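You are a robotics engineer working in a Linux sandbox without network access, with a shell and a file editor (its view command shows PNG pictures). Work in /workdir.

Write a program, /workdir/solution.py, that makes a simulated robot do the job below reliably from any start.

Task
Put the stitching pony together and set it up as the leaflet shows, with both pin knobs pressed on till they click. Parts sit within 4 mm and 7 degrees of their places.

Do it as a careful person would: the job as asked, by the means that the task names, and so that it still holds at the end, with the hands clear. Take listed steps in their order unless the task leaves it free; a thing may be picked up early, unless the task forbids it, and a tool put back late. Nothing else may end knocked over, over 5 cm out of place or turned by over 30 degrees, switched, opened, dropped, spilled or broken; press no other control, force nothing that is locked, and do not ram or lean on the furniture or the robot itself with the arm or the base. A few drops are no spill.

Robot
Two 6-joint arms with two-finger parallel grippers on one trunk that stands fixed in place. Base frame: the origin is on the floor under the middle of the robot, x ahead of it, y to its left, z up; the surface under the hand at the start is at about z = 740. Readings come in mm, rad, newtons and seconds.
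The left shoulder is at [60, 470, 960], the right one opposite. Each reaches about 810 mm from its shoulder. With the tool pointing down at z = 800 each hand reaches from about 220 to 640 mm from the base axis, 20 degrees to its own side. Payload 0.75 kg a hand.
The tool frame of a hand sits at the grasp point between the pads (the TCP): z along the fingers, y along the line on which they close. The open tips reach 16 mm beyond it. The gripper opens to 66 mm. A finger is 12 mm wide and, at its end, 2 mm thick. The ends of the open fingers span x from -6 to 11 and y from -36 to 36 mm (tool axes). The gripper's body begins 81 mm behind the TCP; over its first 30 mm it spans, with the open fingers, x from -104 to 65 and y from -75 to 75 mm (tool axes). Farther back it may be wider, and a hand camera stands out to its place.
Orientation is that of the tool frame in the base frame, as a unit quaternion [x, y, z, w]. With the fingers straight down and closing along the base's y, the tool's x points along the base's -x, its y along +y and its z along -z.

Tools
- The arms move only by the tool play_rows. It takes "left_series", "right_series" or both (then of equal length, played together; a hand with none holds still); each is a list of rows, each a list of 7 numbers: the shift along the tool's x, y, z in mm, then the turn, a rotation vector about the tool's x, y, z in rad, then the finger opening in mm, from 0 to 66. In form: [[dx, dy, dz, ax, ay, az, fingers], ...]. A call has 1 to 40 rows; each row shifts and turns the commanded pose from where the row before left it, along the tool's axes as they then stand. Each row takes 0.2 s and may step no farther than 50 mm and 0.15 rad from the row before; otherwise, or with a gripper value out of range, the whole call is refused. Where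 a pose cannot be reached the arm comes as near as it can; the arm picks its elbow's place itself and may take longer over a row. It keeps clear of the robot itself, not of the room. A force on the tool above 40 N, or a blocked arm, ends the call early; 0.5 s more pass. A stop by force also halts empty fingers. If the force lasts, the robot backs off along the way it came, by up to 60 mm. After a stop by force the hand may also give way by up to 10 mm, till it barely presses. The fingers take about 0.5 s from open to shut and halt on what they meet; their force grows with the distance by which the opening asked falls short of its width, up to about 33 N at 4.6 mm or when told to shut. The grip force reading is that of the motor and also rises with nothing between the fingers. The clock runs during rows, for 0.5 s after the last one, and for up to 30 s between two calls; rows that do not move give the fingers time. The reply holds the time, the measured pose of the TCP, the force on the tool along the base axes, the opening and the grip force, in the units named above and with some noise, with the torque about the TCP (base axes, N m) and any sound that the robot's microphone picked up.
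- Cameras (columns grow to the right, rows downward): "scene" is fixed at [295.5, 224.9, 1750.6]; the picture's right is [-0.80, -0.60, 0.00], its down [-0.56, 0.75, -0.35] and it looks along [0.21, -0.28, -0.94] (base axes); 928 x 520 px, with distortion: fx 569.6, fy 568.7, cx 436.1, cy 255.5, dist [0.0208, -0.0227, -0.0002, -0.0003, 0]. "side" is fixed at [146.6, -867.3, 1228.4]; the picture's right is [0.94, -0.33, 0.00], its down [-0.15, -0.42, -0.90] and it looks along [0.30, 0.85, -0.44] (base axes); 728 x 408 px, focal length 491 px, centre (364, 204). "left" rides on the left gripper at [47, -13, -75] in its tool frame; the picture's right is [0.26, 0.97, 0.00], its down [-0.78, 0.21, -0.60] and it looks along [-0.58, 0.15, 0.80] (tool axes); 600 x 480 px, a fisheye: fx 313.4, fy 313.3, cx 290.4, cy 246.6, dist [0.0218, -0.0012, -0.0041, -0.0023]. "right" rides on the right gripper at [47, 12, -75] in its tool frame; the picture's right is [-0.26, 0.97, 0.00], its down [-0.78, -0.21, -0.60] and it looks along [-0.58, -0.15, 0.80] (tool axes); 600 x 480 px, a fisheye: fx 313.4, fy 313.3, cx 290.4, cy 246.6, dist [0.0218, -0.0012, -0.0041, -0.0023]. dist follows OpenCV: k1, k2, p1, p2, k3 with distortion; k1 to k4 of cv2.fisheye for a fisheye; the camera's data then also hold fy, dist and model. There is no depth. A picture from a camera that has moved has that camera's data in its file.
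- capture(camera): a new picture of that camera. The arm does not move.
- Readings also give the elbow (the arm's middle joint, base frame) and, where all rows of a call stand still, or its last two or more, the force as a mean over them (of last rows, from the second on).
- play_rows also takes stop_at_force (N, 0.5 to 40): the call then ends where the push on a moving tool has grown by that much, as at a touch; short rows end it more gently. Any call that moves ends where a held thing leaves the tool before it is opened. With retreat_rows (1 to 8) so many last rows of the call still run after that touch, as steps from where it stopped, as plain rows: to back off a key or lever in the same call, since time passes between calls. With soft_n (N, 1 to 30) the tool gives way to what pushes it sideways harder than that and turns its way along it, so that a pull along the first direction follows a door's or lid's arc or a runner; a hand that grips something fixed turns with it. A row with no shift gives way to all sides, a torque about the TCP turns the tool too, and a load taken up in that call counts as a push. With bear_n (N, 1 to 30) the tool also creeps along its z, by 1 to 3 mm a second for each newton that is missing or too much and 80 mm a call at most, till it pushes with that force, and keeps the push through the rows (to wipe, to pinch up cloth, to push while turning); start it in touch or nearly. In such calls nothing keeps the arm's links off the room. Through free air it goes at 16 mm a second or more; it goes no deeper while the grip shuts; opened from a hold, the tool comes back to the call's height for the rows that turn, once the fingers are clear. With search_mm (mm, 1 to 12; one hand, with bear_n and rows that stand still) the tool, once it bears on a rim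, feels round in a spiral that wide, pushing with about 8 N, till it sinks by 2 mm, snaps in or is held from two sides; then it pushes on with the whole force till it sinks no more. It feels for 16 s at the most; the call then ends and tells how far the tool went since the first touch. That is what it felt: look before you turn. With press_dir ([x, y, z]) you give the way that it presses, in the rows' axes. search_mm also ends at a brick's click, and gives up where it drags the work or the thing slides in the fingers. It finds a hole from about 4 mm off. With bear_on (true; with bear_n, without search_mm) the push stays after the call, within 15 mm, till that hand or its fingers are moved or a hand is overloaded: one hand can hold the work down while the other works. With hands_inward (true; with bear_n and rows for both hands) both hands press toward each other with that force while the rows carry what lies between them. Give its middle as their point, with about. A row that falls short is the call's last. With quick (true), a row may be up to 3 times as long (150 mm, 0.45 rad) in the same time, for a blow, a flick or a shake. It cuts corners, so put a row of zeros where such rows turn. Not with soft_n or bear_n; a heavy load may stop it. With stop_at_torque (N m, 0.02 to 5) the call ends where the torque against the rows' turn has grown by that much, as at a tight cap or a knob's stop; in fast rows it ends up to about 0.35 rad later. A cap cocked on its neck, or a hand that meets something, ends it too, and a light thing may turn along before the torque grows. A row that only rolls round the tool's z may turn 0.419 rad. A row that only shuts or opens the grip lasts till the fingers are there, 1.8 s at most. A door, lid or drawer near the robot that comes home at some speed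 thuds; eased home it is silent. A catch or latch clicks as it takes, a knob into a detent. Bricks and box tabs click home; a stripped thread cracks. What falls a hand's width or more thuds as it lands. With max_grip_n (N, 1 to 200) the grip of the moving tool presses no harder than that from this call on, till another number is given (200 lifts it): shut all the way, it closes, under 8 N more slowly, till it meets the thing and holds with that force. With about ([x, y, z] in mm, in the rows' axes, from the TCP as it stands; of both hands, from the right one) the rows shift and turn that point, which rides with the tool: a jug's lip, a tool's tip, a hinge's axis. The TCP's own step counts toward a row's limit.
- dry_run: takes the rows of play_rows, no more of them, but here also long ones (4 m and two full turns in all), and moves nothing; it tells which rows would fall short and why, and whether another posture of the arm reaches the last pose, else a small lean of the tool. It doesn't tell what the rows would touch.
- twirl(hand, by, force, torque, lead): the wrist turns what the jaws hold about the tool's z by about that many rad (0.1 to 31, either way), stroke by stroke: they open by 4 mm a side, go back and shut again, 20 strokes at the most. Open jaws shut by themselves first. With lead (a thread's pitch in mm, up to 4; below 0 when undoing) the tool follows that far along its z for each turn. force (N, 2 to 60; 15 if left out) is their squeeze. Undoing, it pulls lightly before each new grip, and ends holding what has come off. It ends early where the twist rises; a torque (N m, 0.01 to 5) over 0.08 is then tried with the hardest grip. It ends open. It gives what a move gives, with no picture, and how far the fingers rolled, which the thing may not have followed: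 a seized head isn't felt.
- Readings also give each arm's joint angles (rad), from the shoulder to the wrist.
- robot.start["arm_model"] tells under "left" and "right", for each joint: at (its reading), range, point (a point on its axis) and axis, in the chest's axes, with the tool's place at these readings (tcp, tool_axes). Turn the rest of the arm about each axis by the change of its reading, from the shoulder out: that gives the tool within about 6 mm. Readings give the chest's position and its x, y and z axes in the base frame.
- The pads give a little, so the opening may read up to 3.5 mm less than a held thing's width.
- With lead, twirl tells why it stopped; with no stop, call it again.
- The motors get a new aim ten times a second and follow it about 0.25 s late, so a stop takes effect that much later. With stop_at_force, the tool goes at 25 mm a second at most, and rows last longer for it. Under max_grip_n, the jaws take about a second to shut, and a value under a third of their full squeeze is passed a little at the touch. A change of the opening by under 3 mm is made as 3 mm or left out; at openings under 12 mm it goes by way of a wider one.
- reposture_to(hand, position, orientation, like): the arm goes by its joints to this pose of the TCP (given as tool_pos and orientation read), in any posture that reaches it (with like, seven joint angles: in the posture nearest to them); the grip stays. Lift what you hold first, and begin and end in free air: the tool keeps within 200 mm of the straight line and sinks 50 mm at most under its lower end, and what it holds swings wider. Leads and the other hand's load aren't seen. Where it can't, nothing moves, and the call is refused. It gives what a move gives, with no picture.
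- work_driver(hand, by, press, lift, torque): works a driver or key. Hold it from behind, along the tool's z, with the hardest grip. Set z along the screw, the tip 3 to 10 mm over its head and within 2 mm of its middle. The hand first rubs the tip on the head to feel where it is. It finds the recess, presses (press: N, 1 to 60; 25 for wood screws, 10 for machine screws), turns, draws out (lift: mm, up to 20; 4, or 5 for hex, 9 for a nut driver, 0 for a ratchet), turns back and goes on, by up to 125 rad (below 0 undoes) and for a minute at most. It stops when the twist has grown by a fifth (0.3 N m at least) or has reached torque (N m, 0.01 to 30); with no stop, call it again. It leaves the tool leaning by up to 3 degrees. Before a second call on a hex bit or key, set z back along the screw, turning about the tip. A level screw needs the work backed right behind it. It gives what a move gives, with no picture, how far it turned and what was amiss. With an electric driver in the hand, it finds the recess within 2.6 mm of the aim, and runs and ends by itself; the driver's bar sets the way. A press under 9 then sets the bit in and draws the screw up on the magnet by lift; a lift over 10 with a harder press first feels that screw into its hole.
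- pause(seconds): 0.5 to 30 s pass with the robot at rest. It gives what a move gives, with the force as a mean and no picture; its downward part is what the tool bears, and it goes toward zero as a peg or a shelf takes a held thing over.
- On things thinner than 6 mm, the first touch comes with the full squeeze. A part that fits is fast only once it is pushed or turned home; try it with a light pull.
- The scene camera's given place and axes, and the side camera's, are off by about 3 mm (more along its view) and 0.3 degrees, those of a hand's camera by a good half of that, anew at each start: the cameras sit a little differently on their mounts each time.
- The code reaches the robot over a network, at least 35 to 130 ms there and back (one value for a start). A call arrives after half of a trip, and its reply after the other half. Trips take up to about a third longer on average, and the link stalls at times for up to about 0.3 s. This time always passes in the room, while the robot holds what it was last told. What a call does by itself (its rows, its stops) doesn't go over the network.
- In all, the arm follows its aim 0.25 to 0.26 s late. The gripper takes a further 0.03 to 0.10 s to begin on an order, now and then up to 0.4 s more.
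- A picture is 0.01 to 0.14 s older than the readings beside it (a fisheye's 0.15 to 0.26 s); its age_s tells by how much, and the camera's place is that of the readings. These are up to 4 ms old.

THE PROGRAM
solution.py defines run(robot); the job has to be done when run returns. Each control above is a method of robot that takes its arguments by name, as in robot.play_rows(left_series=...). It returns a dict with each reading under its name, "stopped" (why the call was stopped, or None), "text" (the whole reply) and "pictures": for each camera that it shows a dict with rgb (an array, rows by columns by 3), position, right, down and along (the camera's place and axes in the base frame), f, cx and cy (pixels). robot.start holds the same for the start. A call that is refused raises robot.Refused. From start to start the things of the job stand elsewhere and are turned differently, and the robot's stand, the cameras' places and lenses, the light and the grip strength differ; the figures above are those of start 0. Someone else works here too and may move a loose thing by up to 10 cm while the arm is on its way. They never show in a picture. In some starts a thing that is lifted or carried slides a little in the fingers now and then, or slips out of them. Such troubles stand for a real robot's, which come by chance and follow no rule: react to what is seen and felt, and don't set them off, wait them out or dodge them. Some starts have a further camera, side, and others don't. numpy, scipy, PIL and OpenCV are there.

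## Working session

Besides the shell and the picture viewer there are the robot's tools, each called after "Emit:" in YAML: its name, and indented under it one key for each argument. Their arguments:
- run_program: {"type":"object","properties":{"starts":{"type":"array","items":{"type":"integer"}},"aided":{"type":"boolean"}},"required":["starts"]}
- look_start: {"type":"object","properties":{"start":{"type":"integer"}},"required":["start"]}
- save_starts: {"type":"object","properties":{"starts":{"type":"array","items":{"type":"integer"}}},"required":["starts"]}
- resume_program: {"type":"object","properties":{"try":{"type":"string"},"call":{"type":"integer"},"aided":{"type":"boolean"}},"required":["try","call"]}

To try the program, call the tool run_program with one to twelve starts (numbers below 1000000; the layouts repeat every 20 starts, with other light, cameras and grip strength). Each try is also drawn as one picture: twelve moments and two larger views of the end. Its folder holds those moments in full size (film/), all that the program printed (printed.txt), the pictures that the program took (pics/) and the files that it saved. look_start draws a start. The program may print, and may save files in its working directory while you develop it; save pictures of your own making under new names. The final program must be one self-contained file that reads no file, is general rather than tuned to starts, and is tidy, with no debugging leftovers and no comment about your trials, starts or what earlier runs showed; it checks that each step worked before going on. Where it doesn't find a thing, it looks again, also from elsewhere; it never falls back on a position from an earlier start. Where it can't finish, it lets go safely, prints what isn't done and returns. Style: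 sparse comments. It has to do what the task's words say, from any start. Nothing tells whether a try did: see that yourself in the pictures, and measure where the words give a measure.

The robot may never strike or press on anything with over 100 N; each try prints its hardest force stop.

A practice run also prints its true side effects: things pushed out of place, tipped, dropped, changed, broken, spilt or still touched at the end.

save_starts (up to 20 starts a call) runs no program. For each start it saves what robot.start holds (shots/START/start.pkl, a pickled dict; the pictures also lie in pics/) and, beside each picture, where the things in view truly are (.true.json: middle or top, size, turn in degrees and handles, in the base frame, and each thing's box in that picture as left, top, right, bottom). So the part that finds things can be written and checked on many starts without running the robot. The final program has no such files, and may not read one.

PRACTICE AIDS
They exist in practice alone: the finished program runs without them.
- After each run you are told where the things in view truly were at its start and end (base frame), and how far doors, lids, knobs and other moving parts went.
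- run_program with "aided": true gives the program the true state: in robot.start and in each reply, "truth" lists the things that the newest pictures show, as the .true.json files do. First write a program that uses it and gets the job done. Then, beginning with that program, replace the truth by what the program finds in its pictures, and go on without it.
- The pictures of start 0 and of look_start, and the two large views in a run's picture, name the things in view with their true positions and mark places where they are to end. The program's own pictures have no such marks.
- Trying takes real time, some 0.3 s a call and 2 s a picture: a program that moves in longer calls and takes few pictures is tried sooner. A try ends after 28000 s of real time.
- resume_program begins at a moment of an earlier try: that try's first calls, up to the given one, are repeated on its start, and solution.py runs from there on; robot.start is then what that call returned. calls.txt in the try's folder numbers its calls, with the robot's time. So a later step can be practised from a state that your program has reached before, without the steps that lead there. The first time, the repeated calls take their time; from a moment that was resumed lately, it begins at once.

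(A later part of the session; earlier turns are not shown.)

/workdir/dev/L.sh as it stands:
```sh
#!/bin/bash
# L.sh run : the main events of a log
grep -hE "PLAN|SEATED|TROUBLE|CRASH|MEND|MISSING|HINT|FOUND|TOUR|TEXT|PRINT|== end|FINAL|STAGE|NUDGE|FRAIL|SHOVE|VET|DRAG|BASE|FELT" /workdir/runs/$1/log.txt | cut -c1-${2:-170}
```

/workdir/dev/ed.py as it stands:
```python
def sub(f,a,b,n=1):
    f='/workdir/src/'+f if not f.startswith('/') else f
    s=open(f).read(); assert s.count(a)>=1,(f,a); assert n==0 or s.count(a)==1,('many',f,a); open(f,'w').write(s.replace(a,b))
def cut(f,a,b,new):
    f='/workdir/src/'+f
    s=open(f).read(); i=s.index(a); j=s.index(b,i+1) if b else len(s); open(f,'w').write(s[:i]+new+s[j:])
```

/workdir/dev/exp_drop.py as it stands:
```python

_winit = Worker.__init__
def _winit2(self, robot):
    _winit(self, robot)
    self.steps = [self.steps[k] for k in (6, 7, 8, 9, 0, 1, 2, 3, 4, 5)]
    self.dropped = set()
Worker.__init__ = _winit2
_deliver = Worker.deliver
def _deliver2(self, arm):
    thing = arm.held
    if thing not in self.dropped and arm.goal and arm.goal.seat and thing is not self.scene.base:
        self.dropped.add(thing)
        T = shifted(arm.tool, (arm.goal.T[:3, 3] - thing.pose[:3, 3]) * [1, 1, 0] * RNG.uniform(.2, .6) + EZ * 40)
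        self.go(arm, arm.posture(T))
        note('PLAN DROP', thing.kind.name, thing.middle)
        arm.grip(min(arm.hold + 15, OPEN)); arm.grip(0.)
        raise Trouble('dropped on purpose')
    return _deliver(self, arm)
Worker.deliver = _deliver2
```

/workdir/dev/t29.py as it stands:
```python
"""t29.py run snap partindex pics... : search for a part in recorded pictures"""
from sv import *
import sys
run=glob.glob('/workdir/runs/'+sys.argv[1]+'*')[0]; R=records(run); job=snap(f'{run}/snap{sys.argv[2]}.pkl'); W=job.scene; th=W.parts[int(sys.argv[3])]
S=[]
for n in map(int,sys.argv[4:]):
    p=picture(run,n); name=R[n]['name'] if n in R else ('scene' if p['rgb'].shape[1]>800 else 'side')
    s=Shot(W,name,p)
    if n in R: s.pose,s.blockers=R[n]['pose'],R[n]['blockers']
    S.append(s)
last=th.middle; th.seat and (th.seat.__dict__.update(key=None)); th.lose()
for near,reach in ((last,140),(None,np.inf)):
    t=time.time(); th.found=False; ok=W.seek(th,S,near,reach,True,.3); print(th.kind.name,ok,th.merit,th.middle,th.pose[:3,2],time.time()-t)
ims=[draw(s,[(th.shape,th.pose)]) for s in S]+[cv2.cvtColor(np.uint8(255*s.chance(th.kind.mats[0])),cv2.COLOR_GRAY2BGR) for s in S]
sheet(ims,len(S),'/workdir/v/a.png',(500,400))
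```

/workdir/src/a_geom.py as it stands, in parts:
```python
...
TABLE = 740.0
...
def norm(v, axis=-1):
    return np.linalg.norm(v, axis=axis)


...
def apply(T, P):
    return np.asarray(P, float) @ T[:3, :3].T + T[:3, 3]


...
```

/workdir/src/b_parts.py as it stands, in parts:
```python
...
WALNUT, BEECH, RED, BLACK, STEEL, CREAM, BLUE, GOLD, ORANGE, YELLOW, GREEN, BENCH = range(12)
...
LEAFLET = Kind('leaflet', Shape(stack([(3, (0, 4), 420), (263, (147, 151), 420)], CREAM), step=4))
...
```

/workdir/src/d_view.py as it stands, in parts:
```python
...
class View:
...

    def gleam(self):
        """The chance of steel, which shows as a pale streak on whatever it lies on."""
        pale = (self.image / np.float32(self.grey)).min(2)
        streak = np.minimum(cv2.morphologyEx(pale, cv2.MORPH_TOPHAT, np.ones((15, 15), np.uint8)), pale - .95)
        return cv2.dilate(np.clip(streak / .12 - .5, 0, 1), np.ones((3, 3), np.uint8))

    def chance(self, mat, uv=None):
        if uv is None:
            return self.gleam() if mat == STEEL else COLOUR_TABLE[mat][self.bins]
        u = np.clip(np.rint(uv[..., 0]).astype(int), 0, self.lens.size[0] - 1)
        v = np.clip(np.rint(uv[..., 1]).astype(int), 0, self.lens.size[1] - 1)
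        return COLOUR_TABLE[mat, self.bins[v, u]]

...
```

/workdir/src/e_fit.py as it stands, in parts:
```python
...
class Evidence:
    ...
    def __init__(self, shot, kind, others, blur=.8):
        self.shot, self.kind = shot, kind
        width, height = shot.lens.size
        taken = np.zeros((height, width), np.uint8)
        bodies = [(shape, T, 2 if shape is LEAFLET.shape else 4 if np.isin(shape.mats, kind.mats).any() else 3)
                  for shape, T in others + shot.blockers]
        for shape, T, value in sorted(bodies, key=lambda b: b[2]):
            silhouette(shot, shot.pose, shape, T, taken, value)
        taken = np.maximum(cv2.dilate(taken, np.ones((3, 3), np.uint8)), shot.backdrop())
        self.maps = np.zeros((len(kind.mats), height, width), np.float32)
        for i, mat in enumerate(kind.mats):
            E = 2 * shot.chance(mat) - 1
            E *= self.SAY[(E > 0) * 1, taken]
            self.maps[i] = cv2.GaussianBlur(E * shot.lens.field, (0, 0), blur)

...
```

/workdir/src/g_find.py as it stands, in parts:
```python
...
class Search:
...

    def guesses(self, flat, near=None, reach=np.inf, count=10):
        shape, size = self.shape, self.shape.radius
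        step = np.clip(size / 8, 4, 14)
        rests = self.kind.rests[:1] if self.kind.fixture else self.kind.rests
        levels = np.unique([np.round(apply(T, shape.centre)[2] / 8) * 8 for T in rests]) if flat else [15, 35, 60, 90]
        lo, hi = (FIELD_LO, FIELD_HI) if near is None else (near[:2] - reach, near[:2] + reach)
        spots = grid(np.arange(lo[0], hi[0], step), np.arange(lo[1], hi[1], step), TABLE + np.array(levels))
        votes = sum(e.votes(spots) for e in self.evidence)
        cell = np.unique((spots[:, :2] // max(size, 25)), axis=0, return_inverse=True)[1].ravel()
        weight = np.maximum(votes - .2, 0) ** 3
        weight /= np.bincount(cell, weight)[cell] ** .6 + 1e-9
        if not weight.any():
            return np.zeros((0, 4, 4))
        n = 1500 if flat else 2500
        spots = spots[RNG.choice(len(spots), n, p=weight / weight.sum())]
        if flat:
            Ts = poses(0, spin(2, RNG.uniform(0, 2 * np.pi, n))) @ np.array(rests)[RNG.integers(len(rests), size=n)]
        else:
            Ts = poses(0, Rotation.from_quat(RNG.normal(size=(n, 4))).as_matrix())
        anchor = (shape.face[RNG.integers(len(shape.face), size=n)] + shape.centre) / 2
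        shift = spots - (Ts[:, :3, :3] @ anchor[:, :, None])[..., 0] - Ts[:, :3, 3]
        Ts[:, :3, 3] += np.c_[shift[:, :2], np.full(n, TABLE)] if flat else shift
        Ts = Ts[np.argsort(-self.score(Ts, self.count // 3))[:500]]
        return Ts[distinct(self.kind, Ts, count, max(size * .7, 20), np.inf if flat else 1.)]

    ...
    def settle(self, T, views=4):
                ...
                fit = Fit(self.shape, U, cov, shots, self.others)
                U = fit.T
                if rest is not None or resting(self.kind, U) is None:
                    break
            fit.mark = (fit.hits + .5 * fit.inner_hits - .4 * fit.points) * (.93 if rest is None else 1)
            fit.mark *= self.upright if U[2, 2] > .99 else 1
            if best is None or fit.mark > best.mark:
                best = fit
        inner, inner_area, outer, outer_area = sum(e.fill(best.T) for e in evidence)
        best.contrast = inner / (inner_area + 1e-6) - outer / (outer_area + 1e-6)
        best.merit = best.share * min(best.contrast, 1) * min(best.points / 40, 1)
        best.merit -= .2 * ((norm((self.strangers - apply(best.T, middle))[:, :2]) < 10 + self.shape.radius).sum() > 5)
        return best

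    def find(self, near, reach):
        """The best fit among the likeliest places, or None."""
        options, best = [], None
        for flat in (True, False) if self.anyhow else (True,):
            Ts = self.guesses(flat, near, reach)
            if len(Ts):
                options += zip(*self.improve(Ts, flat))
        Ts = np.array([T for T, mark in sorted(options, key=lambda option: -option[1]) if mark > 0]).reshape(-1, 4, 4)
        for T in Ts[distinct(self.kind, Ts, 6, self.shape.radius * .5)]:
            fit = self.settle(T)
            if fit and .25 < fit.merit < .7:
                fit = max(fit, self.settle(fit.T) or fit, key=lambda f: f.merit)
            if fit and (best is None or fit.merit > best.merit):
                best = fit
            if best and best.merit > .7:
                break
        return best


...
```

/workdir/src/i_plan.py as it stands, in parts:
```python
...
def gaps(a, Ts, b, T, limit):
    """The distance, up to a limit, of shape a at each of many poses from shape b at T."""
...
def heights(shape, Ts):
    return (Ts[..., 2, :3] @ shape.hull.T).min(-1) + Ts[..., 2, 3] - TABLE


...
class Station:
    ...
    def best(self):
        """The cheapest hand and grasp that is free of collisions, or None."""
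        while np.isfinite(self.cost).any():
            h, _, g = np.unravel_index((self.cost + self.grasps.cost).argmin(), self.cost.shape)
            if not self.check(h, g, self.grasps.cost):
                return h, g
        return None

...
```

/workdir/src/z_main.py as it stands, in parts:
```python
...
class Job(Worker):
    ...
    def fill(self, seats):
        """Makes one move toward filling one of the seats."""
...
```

Emit:
run_program:
  starts: [2,7]

```text
start 2: the program ran to its end; ended at 444 s after 249 calls; force stops 0; side effects: none; picture: runs/030_start2/film.png
truly, at the start (base frame, mm): stitching pony base middle [542.0, 8.0, 761.0], turned -89.0 degrees; spacer block middle [549.0, 401.0, 755.0], turned -166.0 degrees; pony jaw middle [361.0, 327.0, 754.0], turned 113.0 degrees; leather jaw cover middle [582.0, -357.0, 751.0], turned -42.0 degrees; pony jaw middle [690.0, 343.0, 754.0], turned -1.0 degrees; leather jaw cover middle [662.0, -198.0, 751.0], turned 93.0 degrees; draw bar middle [362.0, -133.0, 747.0], turned -94.0 degrees; leather washer middle [312.0, 55.0, 757.0], turned 134.0 degrees; wedge middle [350.0, -10.0, 768.0], turned -4.0 degrees; reel pin middle [380.0, 212.0, 785.0], turned -90.0 degrees; thread reel middle [442.0, -204.0, 764.0], turned 96.0 degrees; reel pin middle [380.0, 166.0, 785.0], turned -90.0 degrees; thread reel middle [568.0, -231.0, 764.0], turned -111.0 degrees; needle case middle [292.0, -132.0, 771.0], turned -150.0 degrees; beeswax block middle [311.0, -55.0, 752.0], turned -86.0 degrees; pin knob middle [443.0, 53.0, 749.0], turned 149.0 degrees
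truly, at the end (base frame, mm): stitching pony base middle [542.0, 8.0, 761.0], turned -89.0 degrees; spacer block middle [549.0, 401.0, 755.0], turned -166.0 degrees; pony jaw middle [443.0, 522.0, 754.0], turned -117.0 degrees; leather jaw cover middle [582.0, -357.0, 751.0], turned -42.0 degrees; pony jaw middle [690.0, 343.0, 754.0], turned -1.0 degrees; leather jaw cover middle [662.0, -198.0, 751.0], turned 93.0 degrees; draw bar middle [362.0, -133.0, 747.0], turned -94.0 degrees; leather washer middle [312.0, 55.0, 757.0], turned 134.0 degrees; wedge middle [350.0, -10.0, 768.0], turned -4.0 degrees; reel pin middle [389.0, 308.0, 746.0], turned 135.0 degrees; thread reel middle [442.0, -204.0, 764.0], turned 96.0 degrees; reel pin middle [473.0, 221.0, 746.0], turned 21.0 degrees; thread reel middle [568.0, -231.0, 764.0], turned -111.0 degrees; needle case middle [292.0, -132.0, 771.0], turned -150.0 degrees; beeswax block middle [311.0, -55.0, 752.0], turned -86.0 degrees; pin knob middle [443.0, 53.0, 749.0], turned 149.0 degrees

start 7: the program ran to its end; ended at 602 s after 361 calls; force stops 0; side effects: none; picture: runs/030_start7/film.png
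truly, at the start (base frame, mm): stitching pony base middle [485.0, -95.0, 761.0], turned -90.0 degrees; spacer block middle [631.0, 185.0, 781.0], turned -38.0 degrees; pony jaw middle [624.0, -44.0, 771.0], turned 176.0 degrees; leather jaw cover middle [347.0, -297.0, 751.0], turned 48.0 degrees; pony jaw middle [517.0, 223.0, 754.0], turned 124.0 degrees; leather jaw cover middle [317.0, -419.0, 751.0], turned -40.0 degrees; draw bar middle [267.0, -258.0, 747.0], turned 99.0 degrees; leather washer middle [365.0, 54.0, 757.0], turned 117.0 degrees; wedge middle [357.0, -97.0, 768.0], turned -85.0 degrees; reel pin middle [294.0, 66.0, 785.0], turned -92.0 degrees; thread reel middle [612.0, -443.0, 764.0], turned -175.0 degrees; reel pin middle [292.0, 20.0, 785.0], turned -92.0 degrees; thread reel middle [477.0, -385.0, 764.0], turned 174.0 degrees; needle case middle [294.0, 164.0, 771.0], turned -128.0 degrees; beeswax block middle [354.0, -167.0, 752.0], turned 102.0 degrees; pin knob middle [608.0, -88.0, 749.0], turned -133.0 degrees
truly, at the end (base frame, mm): stitching pony base middle [485.0, -95.0, 761.0], turned -90.0 degrees; spacer block middle [631.0, 185.0, 781.0], turned -38.0 degrees; pony jaw middle [579.0, -303.0, 749.0], turned -97.0 degrees; leather jaw cover middle [347.0, -297.0, 751.0], turned 48.0 degrees; pony jaw middle [517.0, 223.0, 754.0], turned 124.0 degrees; leather jaw cover middle [317.0, -419.0, 751.0], turned -40.0 degrees; draw bar middle [267.0, -258.0, 747.0], turned 99.0 degrees; leather washer middle [371.0, 59.0, 757.0], turned 118.0 degrees; wedge middle [357.0, -97.0, 768.0], turned -85.0 degrees; reel pin middle [513.0, 33.0, 788.0], turned 139.0 degrees; thread reel middle [612.0, -443.0, 764.0], turned -175.0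 degrees; reel pin middle [344.0, 25.0, 779.0], turned -92.0 degrees; thread reel middle [477.0, -385.0, 764.0], turned 174.0 degrees; needle case middle [294.0, 164.0, 771.0], turned -128.0 degrees; beeswax block middle [354.0, -167.0, 752.0], turned 102.0 degrees; pin knob middle [608.0, -88.0, 749.0], turned -133.0 degrees
```

```bash
cd /workdir/dev; ./L.sh 030_start2 150; echo; ./L.sh 030_start7 150
```

```text
34/16   BASE (0.18 0.71 0.81 1.08 1.08 1.20 2.25 0.49 0.31 0.01 0.01 0.00 0.82 0.77 0.07 0.80)
34/16 PLAN reel pin (left) 4.01 grasp [3.0 0.0 48.0] [0.0 0.0 -1.0] 9.90 0
52/22 PLAN DROP reel pin [424.9 182.7 855.8]
54/22 TROUBLE dropped on purpose
61/26 HINT reel pin True 0.45 [429.8 238.6 803.6]
68/29 TOUR reel pin 0.48
97/43 FOUND reel pin True 0.60 [436.6 248.2 746.2] [0.7 -0.7 -0.0]
97/43   VET reel pin [436.6 248.2 746.2] inf inf
97/43 STAGE jaw (left left) 9.91 [407.4 445.9 748.0]
134/54   VET reel pin [436.6 248.2 746.2] inf inf
134/54   FRAIL reel pin False inf
134/54   FRAIL reel pin True 5.73
138/57   VET reel pin [436.0 245.1 746.1] inf inf
138/57   FRAIL reel pin False inf
138/57   FRAIL reel pin True 6.42
176/69 PLAN reel pin (left) 4.01 grasp [3.0 0.0 48.0] [0.0 0.0 -1.0] 9.90 0
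194/75 PLAN DROP reel pin [429.1 153.7 856.0]
196/75 TROUBLE dropped on purpose
203/79 HINT reel pin True 0.41 [467.1 207.6 798.9]
210/82 TOUR reel pin 0.42
239/96 FOUND reel pin True 0.61 [748.8 238.9 778.9] [-0.2 0.4 -0.9]
239/96 TROUBLE no way to place the reel pin
241/98 TROUBLE no way to place the reel pin
243/100 TROUBLE no way to place the reel pin
245/102 TROUBLE no way to place the reel pin
247/104 TROUBLE no way to place the reel pin
249/106 TROUBLE no way to place the reel pin
249/106 PRINT Not done: spacer, jaw, jaw, cover, cover, draw bar, washer, wedge, reel pin, reel pin, blue reel, gold reel, knob, knob, needle case, be
249/106 == end cpu 74.42 t 424.00

34/16   BASE (0.00 0.86 0.44 1.08 0.75 1.20 3.95 0.49 0.31 0.19 0.04 0.00 0.82 0.81 0.01 0.80)
34/16   VET jaw [628.5 -43.4 770.4] inf inf
34/16   FRAIL jaw False inf
34/16   FRAIL jaw True 4.98
69/27 PLAN reel pin (left) 4.19 grasp [-2.3 3.9 47.5] [0.1 -0.1 -1.0] 9.90 0
87/33 PLAN DROP reel pin [368.3 50.5 856.8]
89/33 TROUBLE dropped on purpose
96/37 HINT reel pin True 0.67 [340.4 28.3 746.2]
103/40 FOUND reel pin True 0.60 [340.4 29.9 746.2] [0.8 0.6 -0.0]
103/40   VET reel pin [340.4 29.9 746.2] inf inf
103/40   FRAIL reel pin False inf
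103/40   FRAIL reel pin True 8.29
131/48 TROUBLE the left arm does not reach
133/50 PLAN reel pin (left) 4.19 grasp [-2.3 3.9 47.5] [0.1 -0.1 -1.0] 9.90 0
153/56 PLAN DROP reel pin [347.3 25.0 856.2]
155/56 TROUBLE dropped on purpose
162/60 HINT reel pin False 0.34 [348.4 24.7 760.0]
169/63 TOUR reel pin 0.37
198/77 FOUND reel pin True 0.63 [701.1 50.5 746.2] [0.7 -0.7 -0.0]
198/77   VET reel pin [701.1 50.5 746.2] inf inf
198/77   FRAIL reel pin False inf
198/77   FRAIL reel pin True inf
202/79 PLAN reel pin (right) 6.45 grasp [7.0 7.0 57.4] [-0.7 -0.7 -0.4] 9.90 0
207/82 PLAN reel pin (right) 7.19 grasp [6.3 6.3 44.6] [-0.6 -0.6 -0.5] 9.90 0
308/123   SEATED reel pin True [0.5 0.4 0.4] [-0.4 -0.5 0.5 -0.4 0.2 -0.0]
310/125   FRAIL reel pin False inf
310/125   FRAIL reel pin True inf
315/127 TROUBLE no way to place the reel pin
319/129   FRAIL reel pin False inf
319/129   FRAIL reel pin True inf
323/131 TROUBLE no way to place the reel pin
327/133   FRAIL reel pin False inf
327/133   FRAIL reel pin True inf
329/134 TROUBLE no way to place the reel pin
333/136   FRAIL reel pin False inf
333/136   FRAIL reel pin True inf
335/137 TROUBLE no way to place the reel pin
339/139   FRAIL reel pin False inf
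339/139   FRAIL reel pin True inf
341/140 TROUBLE no way to place the reel pin
345/142   FRAIL reel pin False inf
345/142   FRAIL reel pin True inf
347/143 TROUBLE no way to place the reel pin
351/145   FRAIL reel pin False inf
351/145   FRAIL reel pin True inf
353/146 TROUBLE no way to place the reel pin
357/148   FRAIL reel pin False inf
357/148   FRAIL reel pin True inf
359/149 TROUBLE no way to place the reel pin
361/149 PRINT Not done: spacer, jaw, jaw, cover, cover, draw bar, washer, wedge, reel pin, blue reel, gold reel, knob, knob, needle case, beeswax
361/149 == end cpu 72.56 t 601.50
```

```bash
cd /workdir/dev; sed -n '/FRAIL reel pin True 8.29/,/PLAN reel pin/p' ../runs/030_start7/log.txt | grep -v "settle\|travel" | cut -c1-150 | head -30; ls ../runs/030_start2/ ../runs/030_start7 | grep snap | tr '\n' ' '; sed -i 's/for near,reach in ((last,140),(None,np.inf)):/for near,reach in ((None,np.inf),(last,140)):/' t29.py; python3 t29.py 030_start2 176 15 78 79 80 81 82
```

```text
103/40   FRAIL reel pin True 8.29
106/41     look left base (True 0 0.93 166 0.58) [0.0 0.0 -0.0 0.0 0.0 -0.0]
106/41     look left reel pin (True 0 0.66 72 1.30) [0.0 -0.0 -0.4 -1.9 -1.5 0.1]
108/42     look left base None [0.0 0.0 0.0 0.0 0.0 0.0]
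108/42     look left reel pin (True 0 0.74 91 1.27) [0.2 -0.1 0.1 0.1 0.1 -0.0]
111/43     look left reel pin (True 0 0.76 99 0.35) [-0.0 0.0 0.0 0.0 0.0 -0.0]
116/44     look left reel pin (True 0 0.68 106 0.28) [-0.0 -0.0 0.0 -0.0 -0.0 0.0]
117/44   gripped 8.60 9.90
118/45     look left reel pin (True 0 0.69 57 2.42) [-0.2 -0.5 -2.0 -0.3 0.2 0.1]
119/45   draw -1.65
120/45   draw 0.29
122/46     look left reel pin (True 0 0.66 60 2.30) [-0.9 -2.2 0.8 -4.2 1.7 -0.0]
122/46   lifted 8.60 [-2.1 -0.0 0.1 0.1 5.1 -0.6]
122/46 == advance cpu 47.06 t 232.30
122/46   deliver reel pin relay [352.4 18.3 747.5] [0.7 0.7 -0.0]
124/47     look left base (True 0 0.94 166 1.28) [-0.0 0.0 -0.0 0.0 -0.0 -0.0]
124/47     look left reel pin (True 0 0.69 62 0.93) [-0.5 -0.4 0.1 -0.9 0.9 -0.1]
126/48     look left base (True 0 0.93 144 1.04) [-0.0 0.0 -0.0 0.0 -0.0 -0.0]
126/48     look left reel pin (True 0 0.73 61 0.27) [-0.1 -0.1 0.0 -0.0 0.2 -0.0]
128/48   feed 1.69 [0.9 -0.4 1.2] [2.0 -2.8 -2.0]
129/48   feed -1.31 [1.2 -3.0 6.0] [5.1 -9.0 -2.2]
129/48   down [3.8 2.5 2.9 -0.3 0.3 0.1]
131/48 TROUBLE the left arm does not reach
131/48 == advance cpu 48.37 t 249.80
133/50 PLAN reel pin (left) 4.19 grasp [-2.3 3.9 47.5] [0.1 -0.1 -1.0] 9.90 0
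snap0.pkl snap132.pkl snap136.pkl snap174.pkl snap197.pkl snap239.pkl snap241.pkl snap243.pkl snap245.pkl snap247.pkl snap32.pkl snap55.pkl snap0.pkl snap131.pkl snap156.pkl snap205.pkl snap308.pkl snap316.pkl snap32.pkl snap324.pkl snap330.pkl snap336.pkl snap342.pkl snap348.pkl snap354.pkl snap67.pkl snap90.pkl Traceback (most recent call last):
  File "/workdir/dev/t29.py", line 4, in <module>
    run=glob.glob('/workdir/runs/'+sys.argv[1]+'*')[0]; R=records(run); job=snap(f'{run}/snap{sys.argv[2]}.pkl'); W=job.scene; th=W.parts[int(sys.argv[3])]
                                                                            ~~~~^^^^^^^^^^^^^^^^^^^^^^^^^^^^^^^^
  File "/workdir/dev/P.py", line 9, in snap
    def snap(path): return _U(open(path,'rb')).load()[0]
                              ~~~~^^^^^^^^^^^
FileNotFoundError: [Errno 2] No such file or directory: '/workdir/runs/030_start2/snap176.pkl'
```

View /workdir/v/a.png

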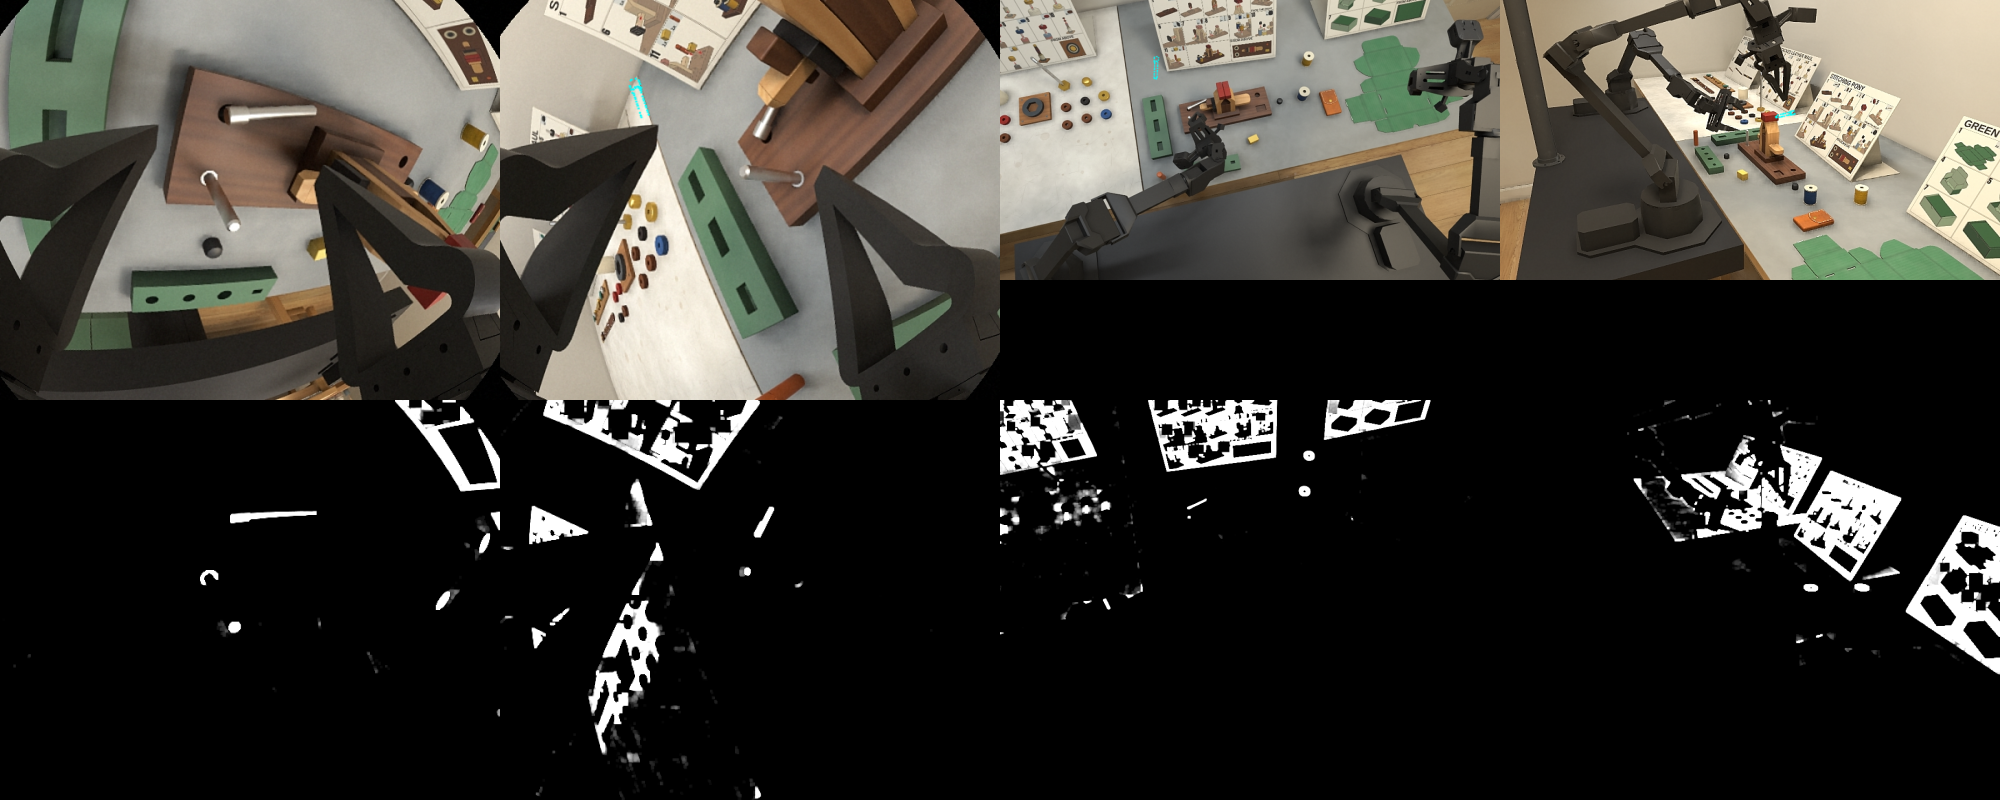

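```bash
cd /workdir/dev; cat > /tmp/e5.py <<'EOF'
from ed import *
cut('g_find.py', "        inner, inner_area, outer, outer_area =", "    def find(", '''        best.merit = best.share * min(self.contrast(best.T, evidence), self.contrast(best.T, self.evidence) + .3, 1)
        best.merit *= min(best.points / 40, 1) * (1 if self.is_borne(best.T) else .6)
        best.merit -= .2 * ((norm((self.strangers - apply(best.T, middle))[:, :2]) < 10 + self.shape.radius).sum() > 5)
        return best

    def contrast(self, T, evidence):
        inner, inner_area, outer, outer_area = sum(e.fill(T) for e in evidence)
        return inner / (inner_area + 1e-6) - outer / (outer_area + 1e-6)

    def is_borne(self, T):
        return heights(self.shape, T) < 6 or any(abs(gaps(self.shape, T[None], *body, 7)[0]) < 6 for body in self.others)

''')
EOF
PYTHONPATH=. python3 /tmp/e5.py; python3 t29.py 029_start27 855 15 262 263 264 265;  python3 t29.py 030_start2 55 14 25 26 27 28 29; python3 t29.py 030_start7 156 15 59 60 61 62 63; cp ../v/a.png ../v/b.png;  python3 t29.py 030_start2 197 15 78 79 80 81 82; python3 -c "
import cv2,numpy as np
cv2.imwrite('/workdir/v/a.png',cv2.resize(np.vstack([cv2.imread('/workdir/v/a.png'),cv2.imread('/workdir/v/b.png')]),None,fx=.8,fy=.8,interpolation=cv2.INTER_AREA))"
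```

```text
reel pin False 0.049425024597236994 [517.21  33.10 798.74] [ 0.01 -0.03  1.00] 0.7485651969909668
reel pin False 0.16450734527877825 [517.21  33.10 798.74] [ 0.01 -0.03  1.00] 0.5122637748718262
reel pin True 0.5969141292798666 [748.15 239.17 778.59] [-0.50  0.01 -0.87] 1.069718599319458
reel pin True 0.4025402372453181 [435.93 247.35 747.06] [-1.00  0.05  0.05] 0.6187820434570312
reel pin True 0.5654110330519607 [700.96  33.75 746.23] [ 0.07  1.00 -0.03] 1.0918748378753662
reel pin False 0.20294911495836462 [700.96  33.75 746.23] [ 0.07  1.00 -0.03] 0.6014654636383057
reel pin True 0.7178250705754289 [749.01 239.46 777.45] [-0.51 -0.02 -0.86] 0.5851078033447266
reel pin True 0.5954101347711909 [476.98 218.31 746.21] [-0.50  0.87 -0.03] 0.6576015949249268
```

View /workdir/v/a.png

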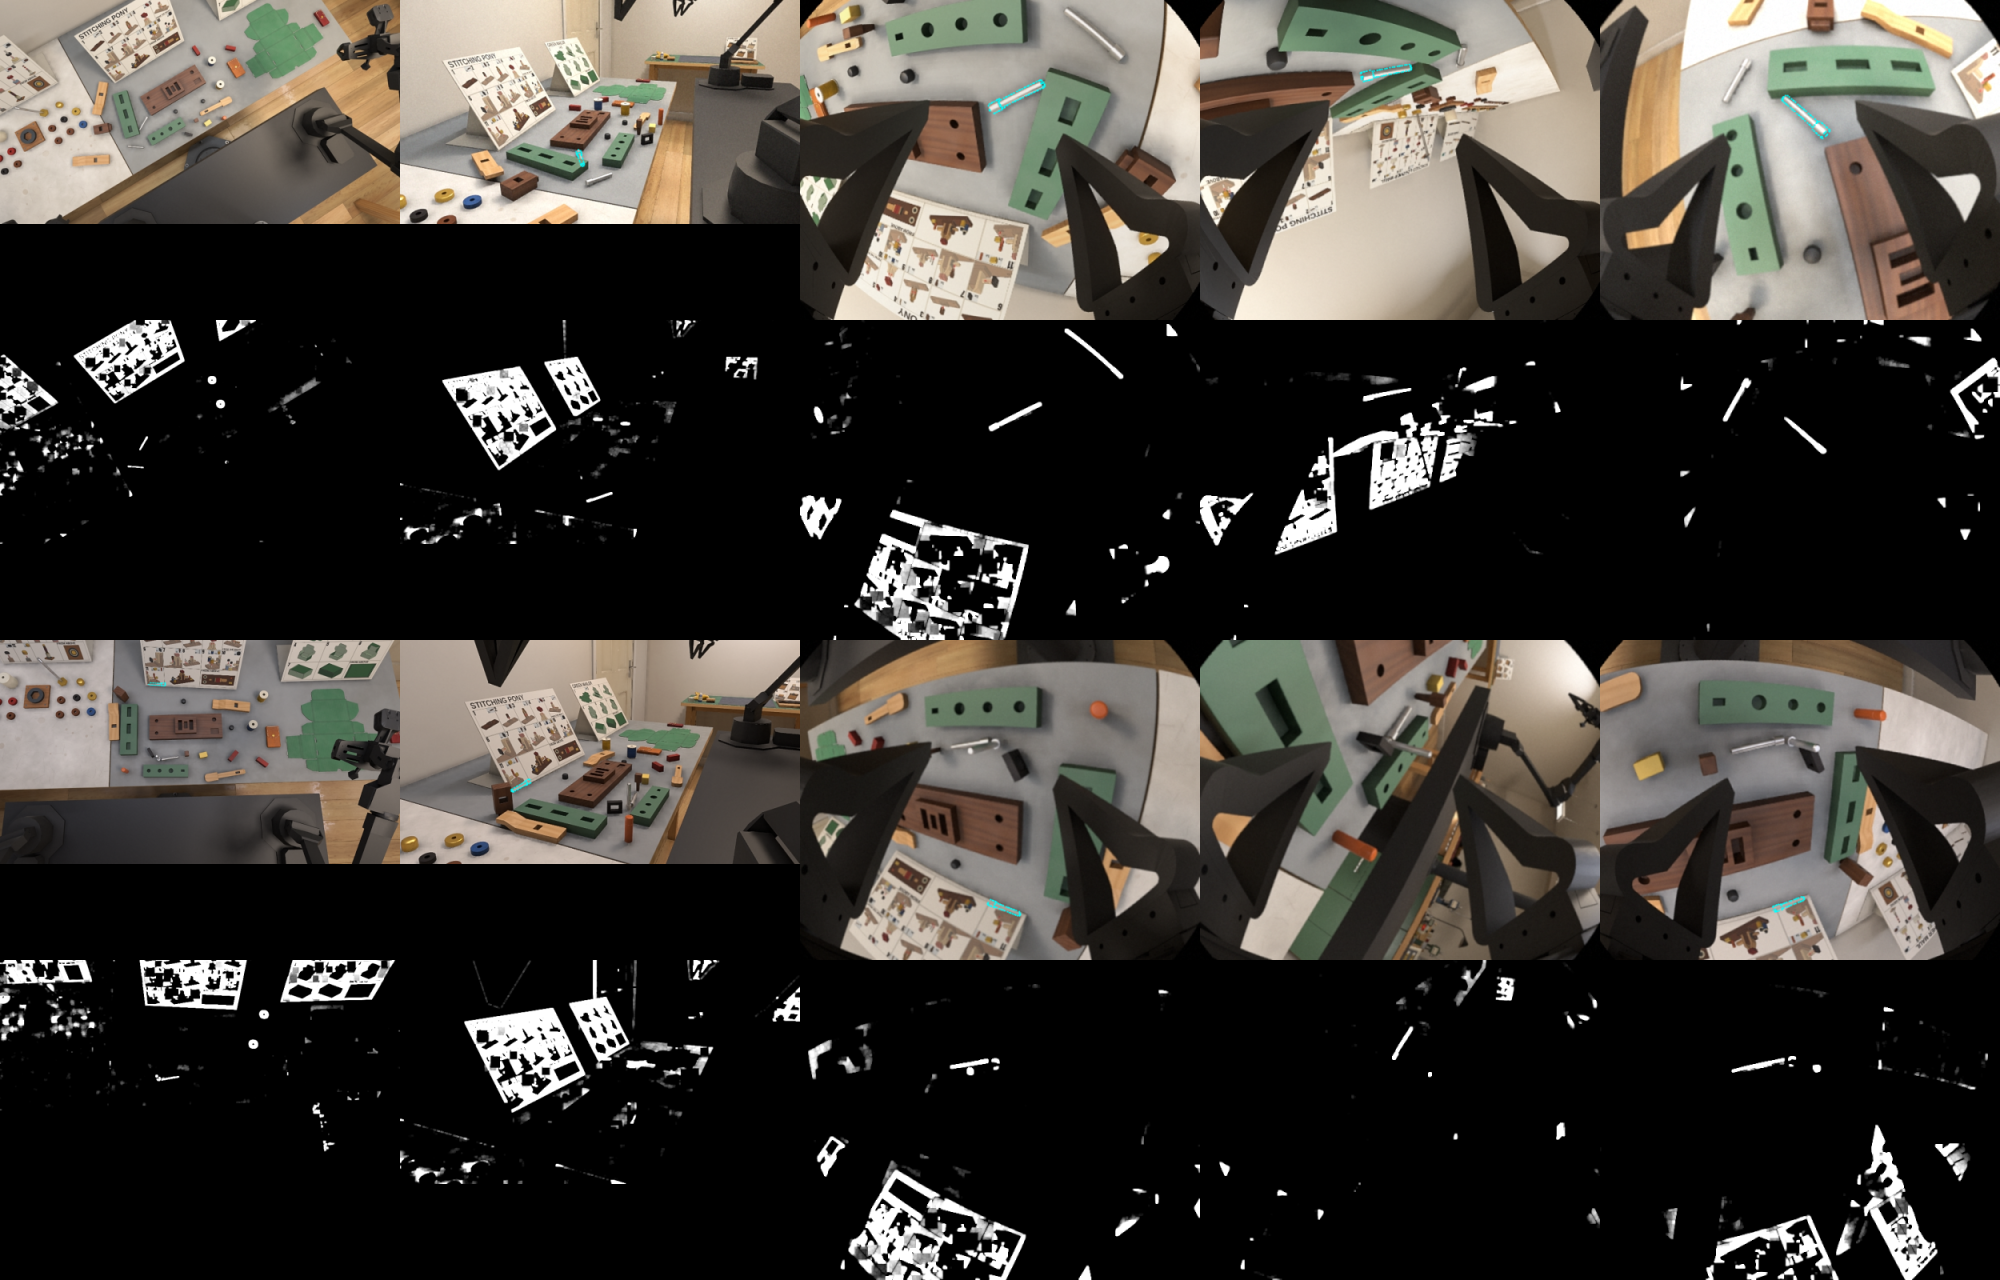

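```bash
cd /workdir/dev; cat > /tmp/e6.py <<'EOF'
from ed import *
cut('d_view.py', "    def gleam", "    def chance", '''    def gleam(self):
        """The chance of steel, which shows as a grey streak: paler than the bench when it lies, duller when it stands."""
        pale, wide = (self.image / np.float32(self.grey)).min(2), np.ones((15, 15), np.uint8)
        bright = np.minimum(cv2.morphologyEx(pale, cv2.MORPH_TOPHAT, wide), pale - .95)
        dull = cv2.morphologyEx(pale, cv2.MORPH_BLACKHAT, wide) * self.chance(BENCH) * (pale > .4)
        return np.clip(np.maximum(cv2.dilate(bright, np.ones((3, 3), np.uint8)), cv2.blur(dull, (3, 3))) / .12 - .5, 0, 1)

''')
cut('e_fit.py', "        bodies = [(shape, T, 2 if", "        for shape, T, value in", '''        alike = [STEEL, CREAM, BLACK] if STEEL in kind.mats else kind.mats
        bodies = [(shape, T, 2 if shape is LEAFLET.shape and STEEL not in alike else 4 if np.isin(shape.mats, alike).any() else 3)
                  for shape, T in others + shot.blockers]
''')
sub('g_find.py', "def guesses(self, flat, near=None, reach=np.inf, count=10):", "def guesses(self, flat, floor, near, reach, count=10):")
sub('g_find.py', "np.arange(lo[1], hi[1], step), TABLE + np.array(levels))", "np.arange(lo[1], hi[1], step), floor + np.array(levels))")
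sub('g_find.py', "np.c_[shift[:, :2], np.full(n, TABLE)]", "np.c_[shift[:, :2], np.full(n, floor)]")
sub('g_find.py', '''        for flat in (True, False) if self.anyhow else (True,):
            Ts = self.guesses(flat, near, reach)
''', '''        for flat, floor in ((True, TABLE), (False, TABLE), (True, TABLE + 24))[:3 if self.anyhow else 1]:
            Ts = self.guesses(flat, floor, near, reach)
''')
EOF
PYTHONPATH=. python3 /tmp/e6.py; python3 t29.py 029_start27 855 15 262 263 264 265;  python3 t29.py 030_start2 55 14 25 26 27 28 29;  python3 t29.py 030_start2 197 15 78 79 80 81 82; python3 t29.py 030_start7 90 14 36 37 38 39 40;  python3 t29.py 030_start7 156 15 59 60 61 62 63
```

```text
reel pin False 0.14818609058018703 [517.21  33.10 798.74] [ 0.01 -0.03  1.00] 0.8945531845092773
reel pin True 0.3854316634284866 [517.02  -1.40 787.57] [ 0.00 -0.86  0.51] 0.676175594329834
reel pin True 0.3351158529162294 [739.45 240.30 776.68] [-0.23 -0.07 -0.97] 1.4222407341003418
reel pin False 0.23540241381739857 [739.45 240.30 776.68] [-0.23 -0.07 -0.97] 0.7512187957763672
reel pin True 0.528684922977347 [474.56 216.58 746.24] [-0.47  0.88 -0.03] 1.4269754886627197
reel pin True 0.5119062150303028 [474.44 216.66 746.24] [-0.48  0.88 -0.03] 1.184086561203003
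reel pin True 0.5059053132466295 [346.16  26.13 746.23] [-0.01 -1.00 -0.03] 1.449862003326416
reel pin True 0.5257511276761639 [345.42  27.01 746.62] [-0.02 -1.00  0.06] 1.2666089534759521
reel pin True 0.76215972326439 [347.30  24.78 778.65] [0.00 0.00 1.00] 1.3491194248199463
reel pin True 0.7834503584776269 [347.28  24.74 778.65] [0.00 0.00 1.00] 0.8868045806884766
```

View /workdir/v/a.png

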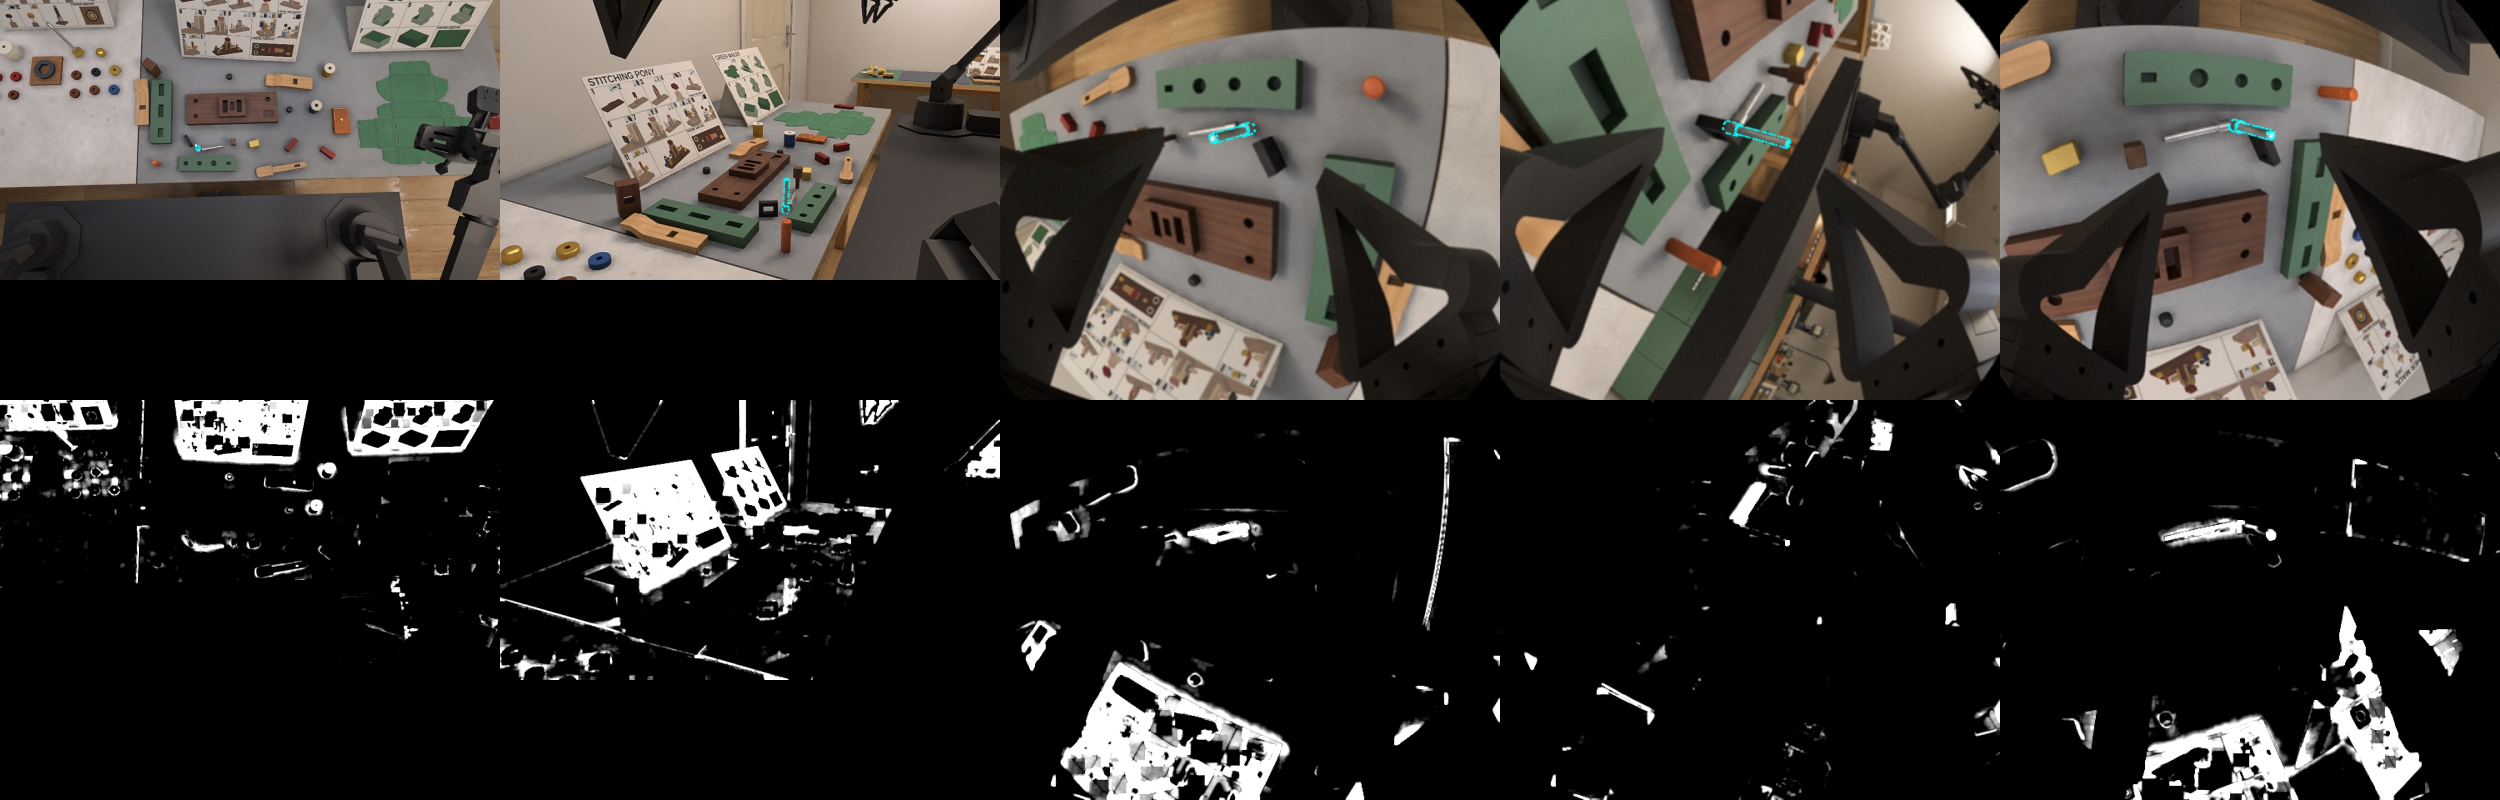

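```bash
cd /workdir/dev; cat > /tmp/e7.py <<'EOF'
from ed import *
cut('d_view.py', "        bright = np.minimum(", "    def chance", '''        bright = np.clip(np.minimum(cv2.morphologyEx(pale, cv2.MORPH_TOPHAT, wide), pale - .95) / .12 - .5, 0, 1)
        dull = cv2.blur(cv2.morphologyEx(pale, cv2.MORPH_BLACKHAT, wide) * self.chance(BENCH) * (pale > .4), (3, 3))
        return np.maximum(cv2.dilate(bright, wide[:3, :3]), np.clip(dull / .12 - .5, 0, 1) - 2 * cv2.dilate(bright, wide))

''')
EOF
PYTHONPATH=. python3 /tmp/e7.py; python3 t29.py 029_start27 855 15 262 263 264 265; cp ../v/a.png ../v/b.png; python3 t29.py 030_start2 55 14 25 26 27 28 29;  python3 t29.py 030_start2 197 15 78 79 80 81 82; python3 t29.py 030_start7 90 14 36 37 38 39 40;  python3 t29.py 030_start7 156 15 59 60 61 62 63
```

```text
reel pin False 0.17412645196348597 [517.21  33.10 798.74] [ 0.01 -0.03  1.00] 0.9785251617431641
reel pin True 0.4371441068489993 [520.66  -3.42 780.88] [ 0.14 -0.94  0.32] 0.615741491317749
reel pin True 0.4477797520031959 [733.04 208.63 750.79] [-0.05  1.00 -0.02] 1.218682050704956
reel pin True 0.32392000020807393 [436.26 248.19 746.24] [-1.00  0.05 -0.03] 0.7345716953277588
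reel pin True 0.701264281446423 [747.68 239.06 779.41] [-0.45 -0.01 -0.89] 0.7725908756256104
reel pin True 0.3835272731920827 [480.88 216.77 746.24] [ 0.47 -0.88 -0.03] 0.7056117057800293
reel pin False 0.1382312694789623 [368.76  49.80 856.46] [0.00 0.01 1.00] 0.9193670749664307
reel pin False 0.15679125968500868 [368.76  49.80 856.46] [0.00 0.01 1.00] 0.678673267364502
reel pin False 0.2583003364181426 [348.40  24.66 856.19] [ 0.00 -0.00  1.00] 1.0351371765136719
reel pin True 0.33506264993809703 [350.08  -9.93 757.16] [ 0.14 -0.97  0.20] 0.6898338794708252
```

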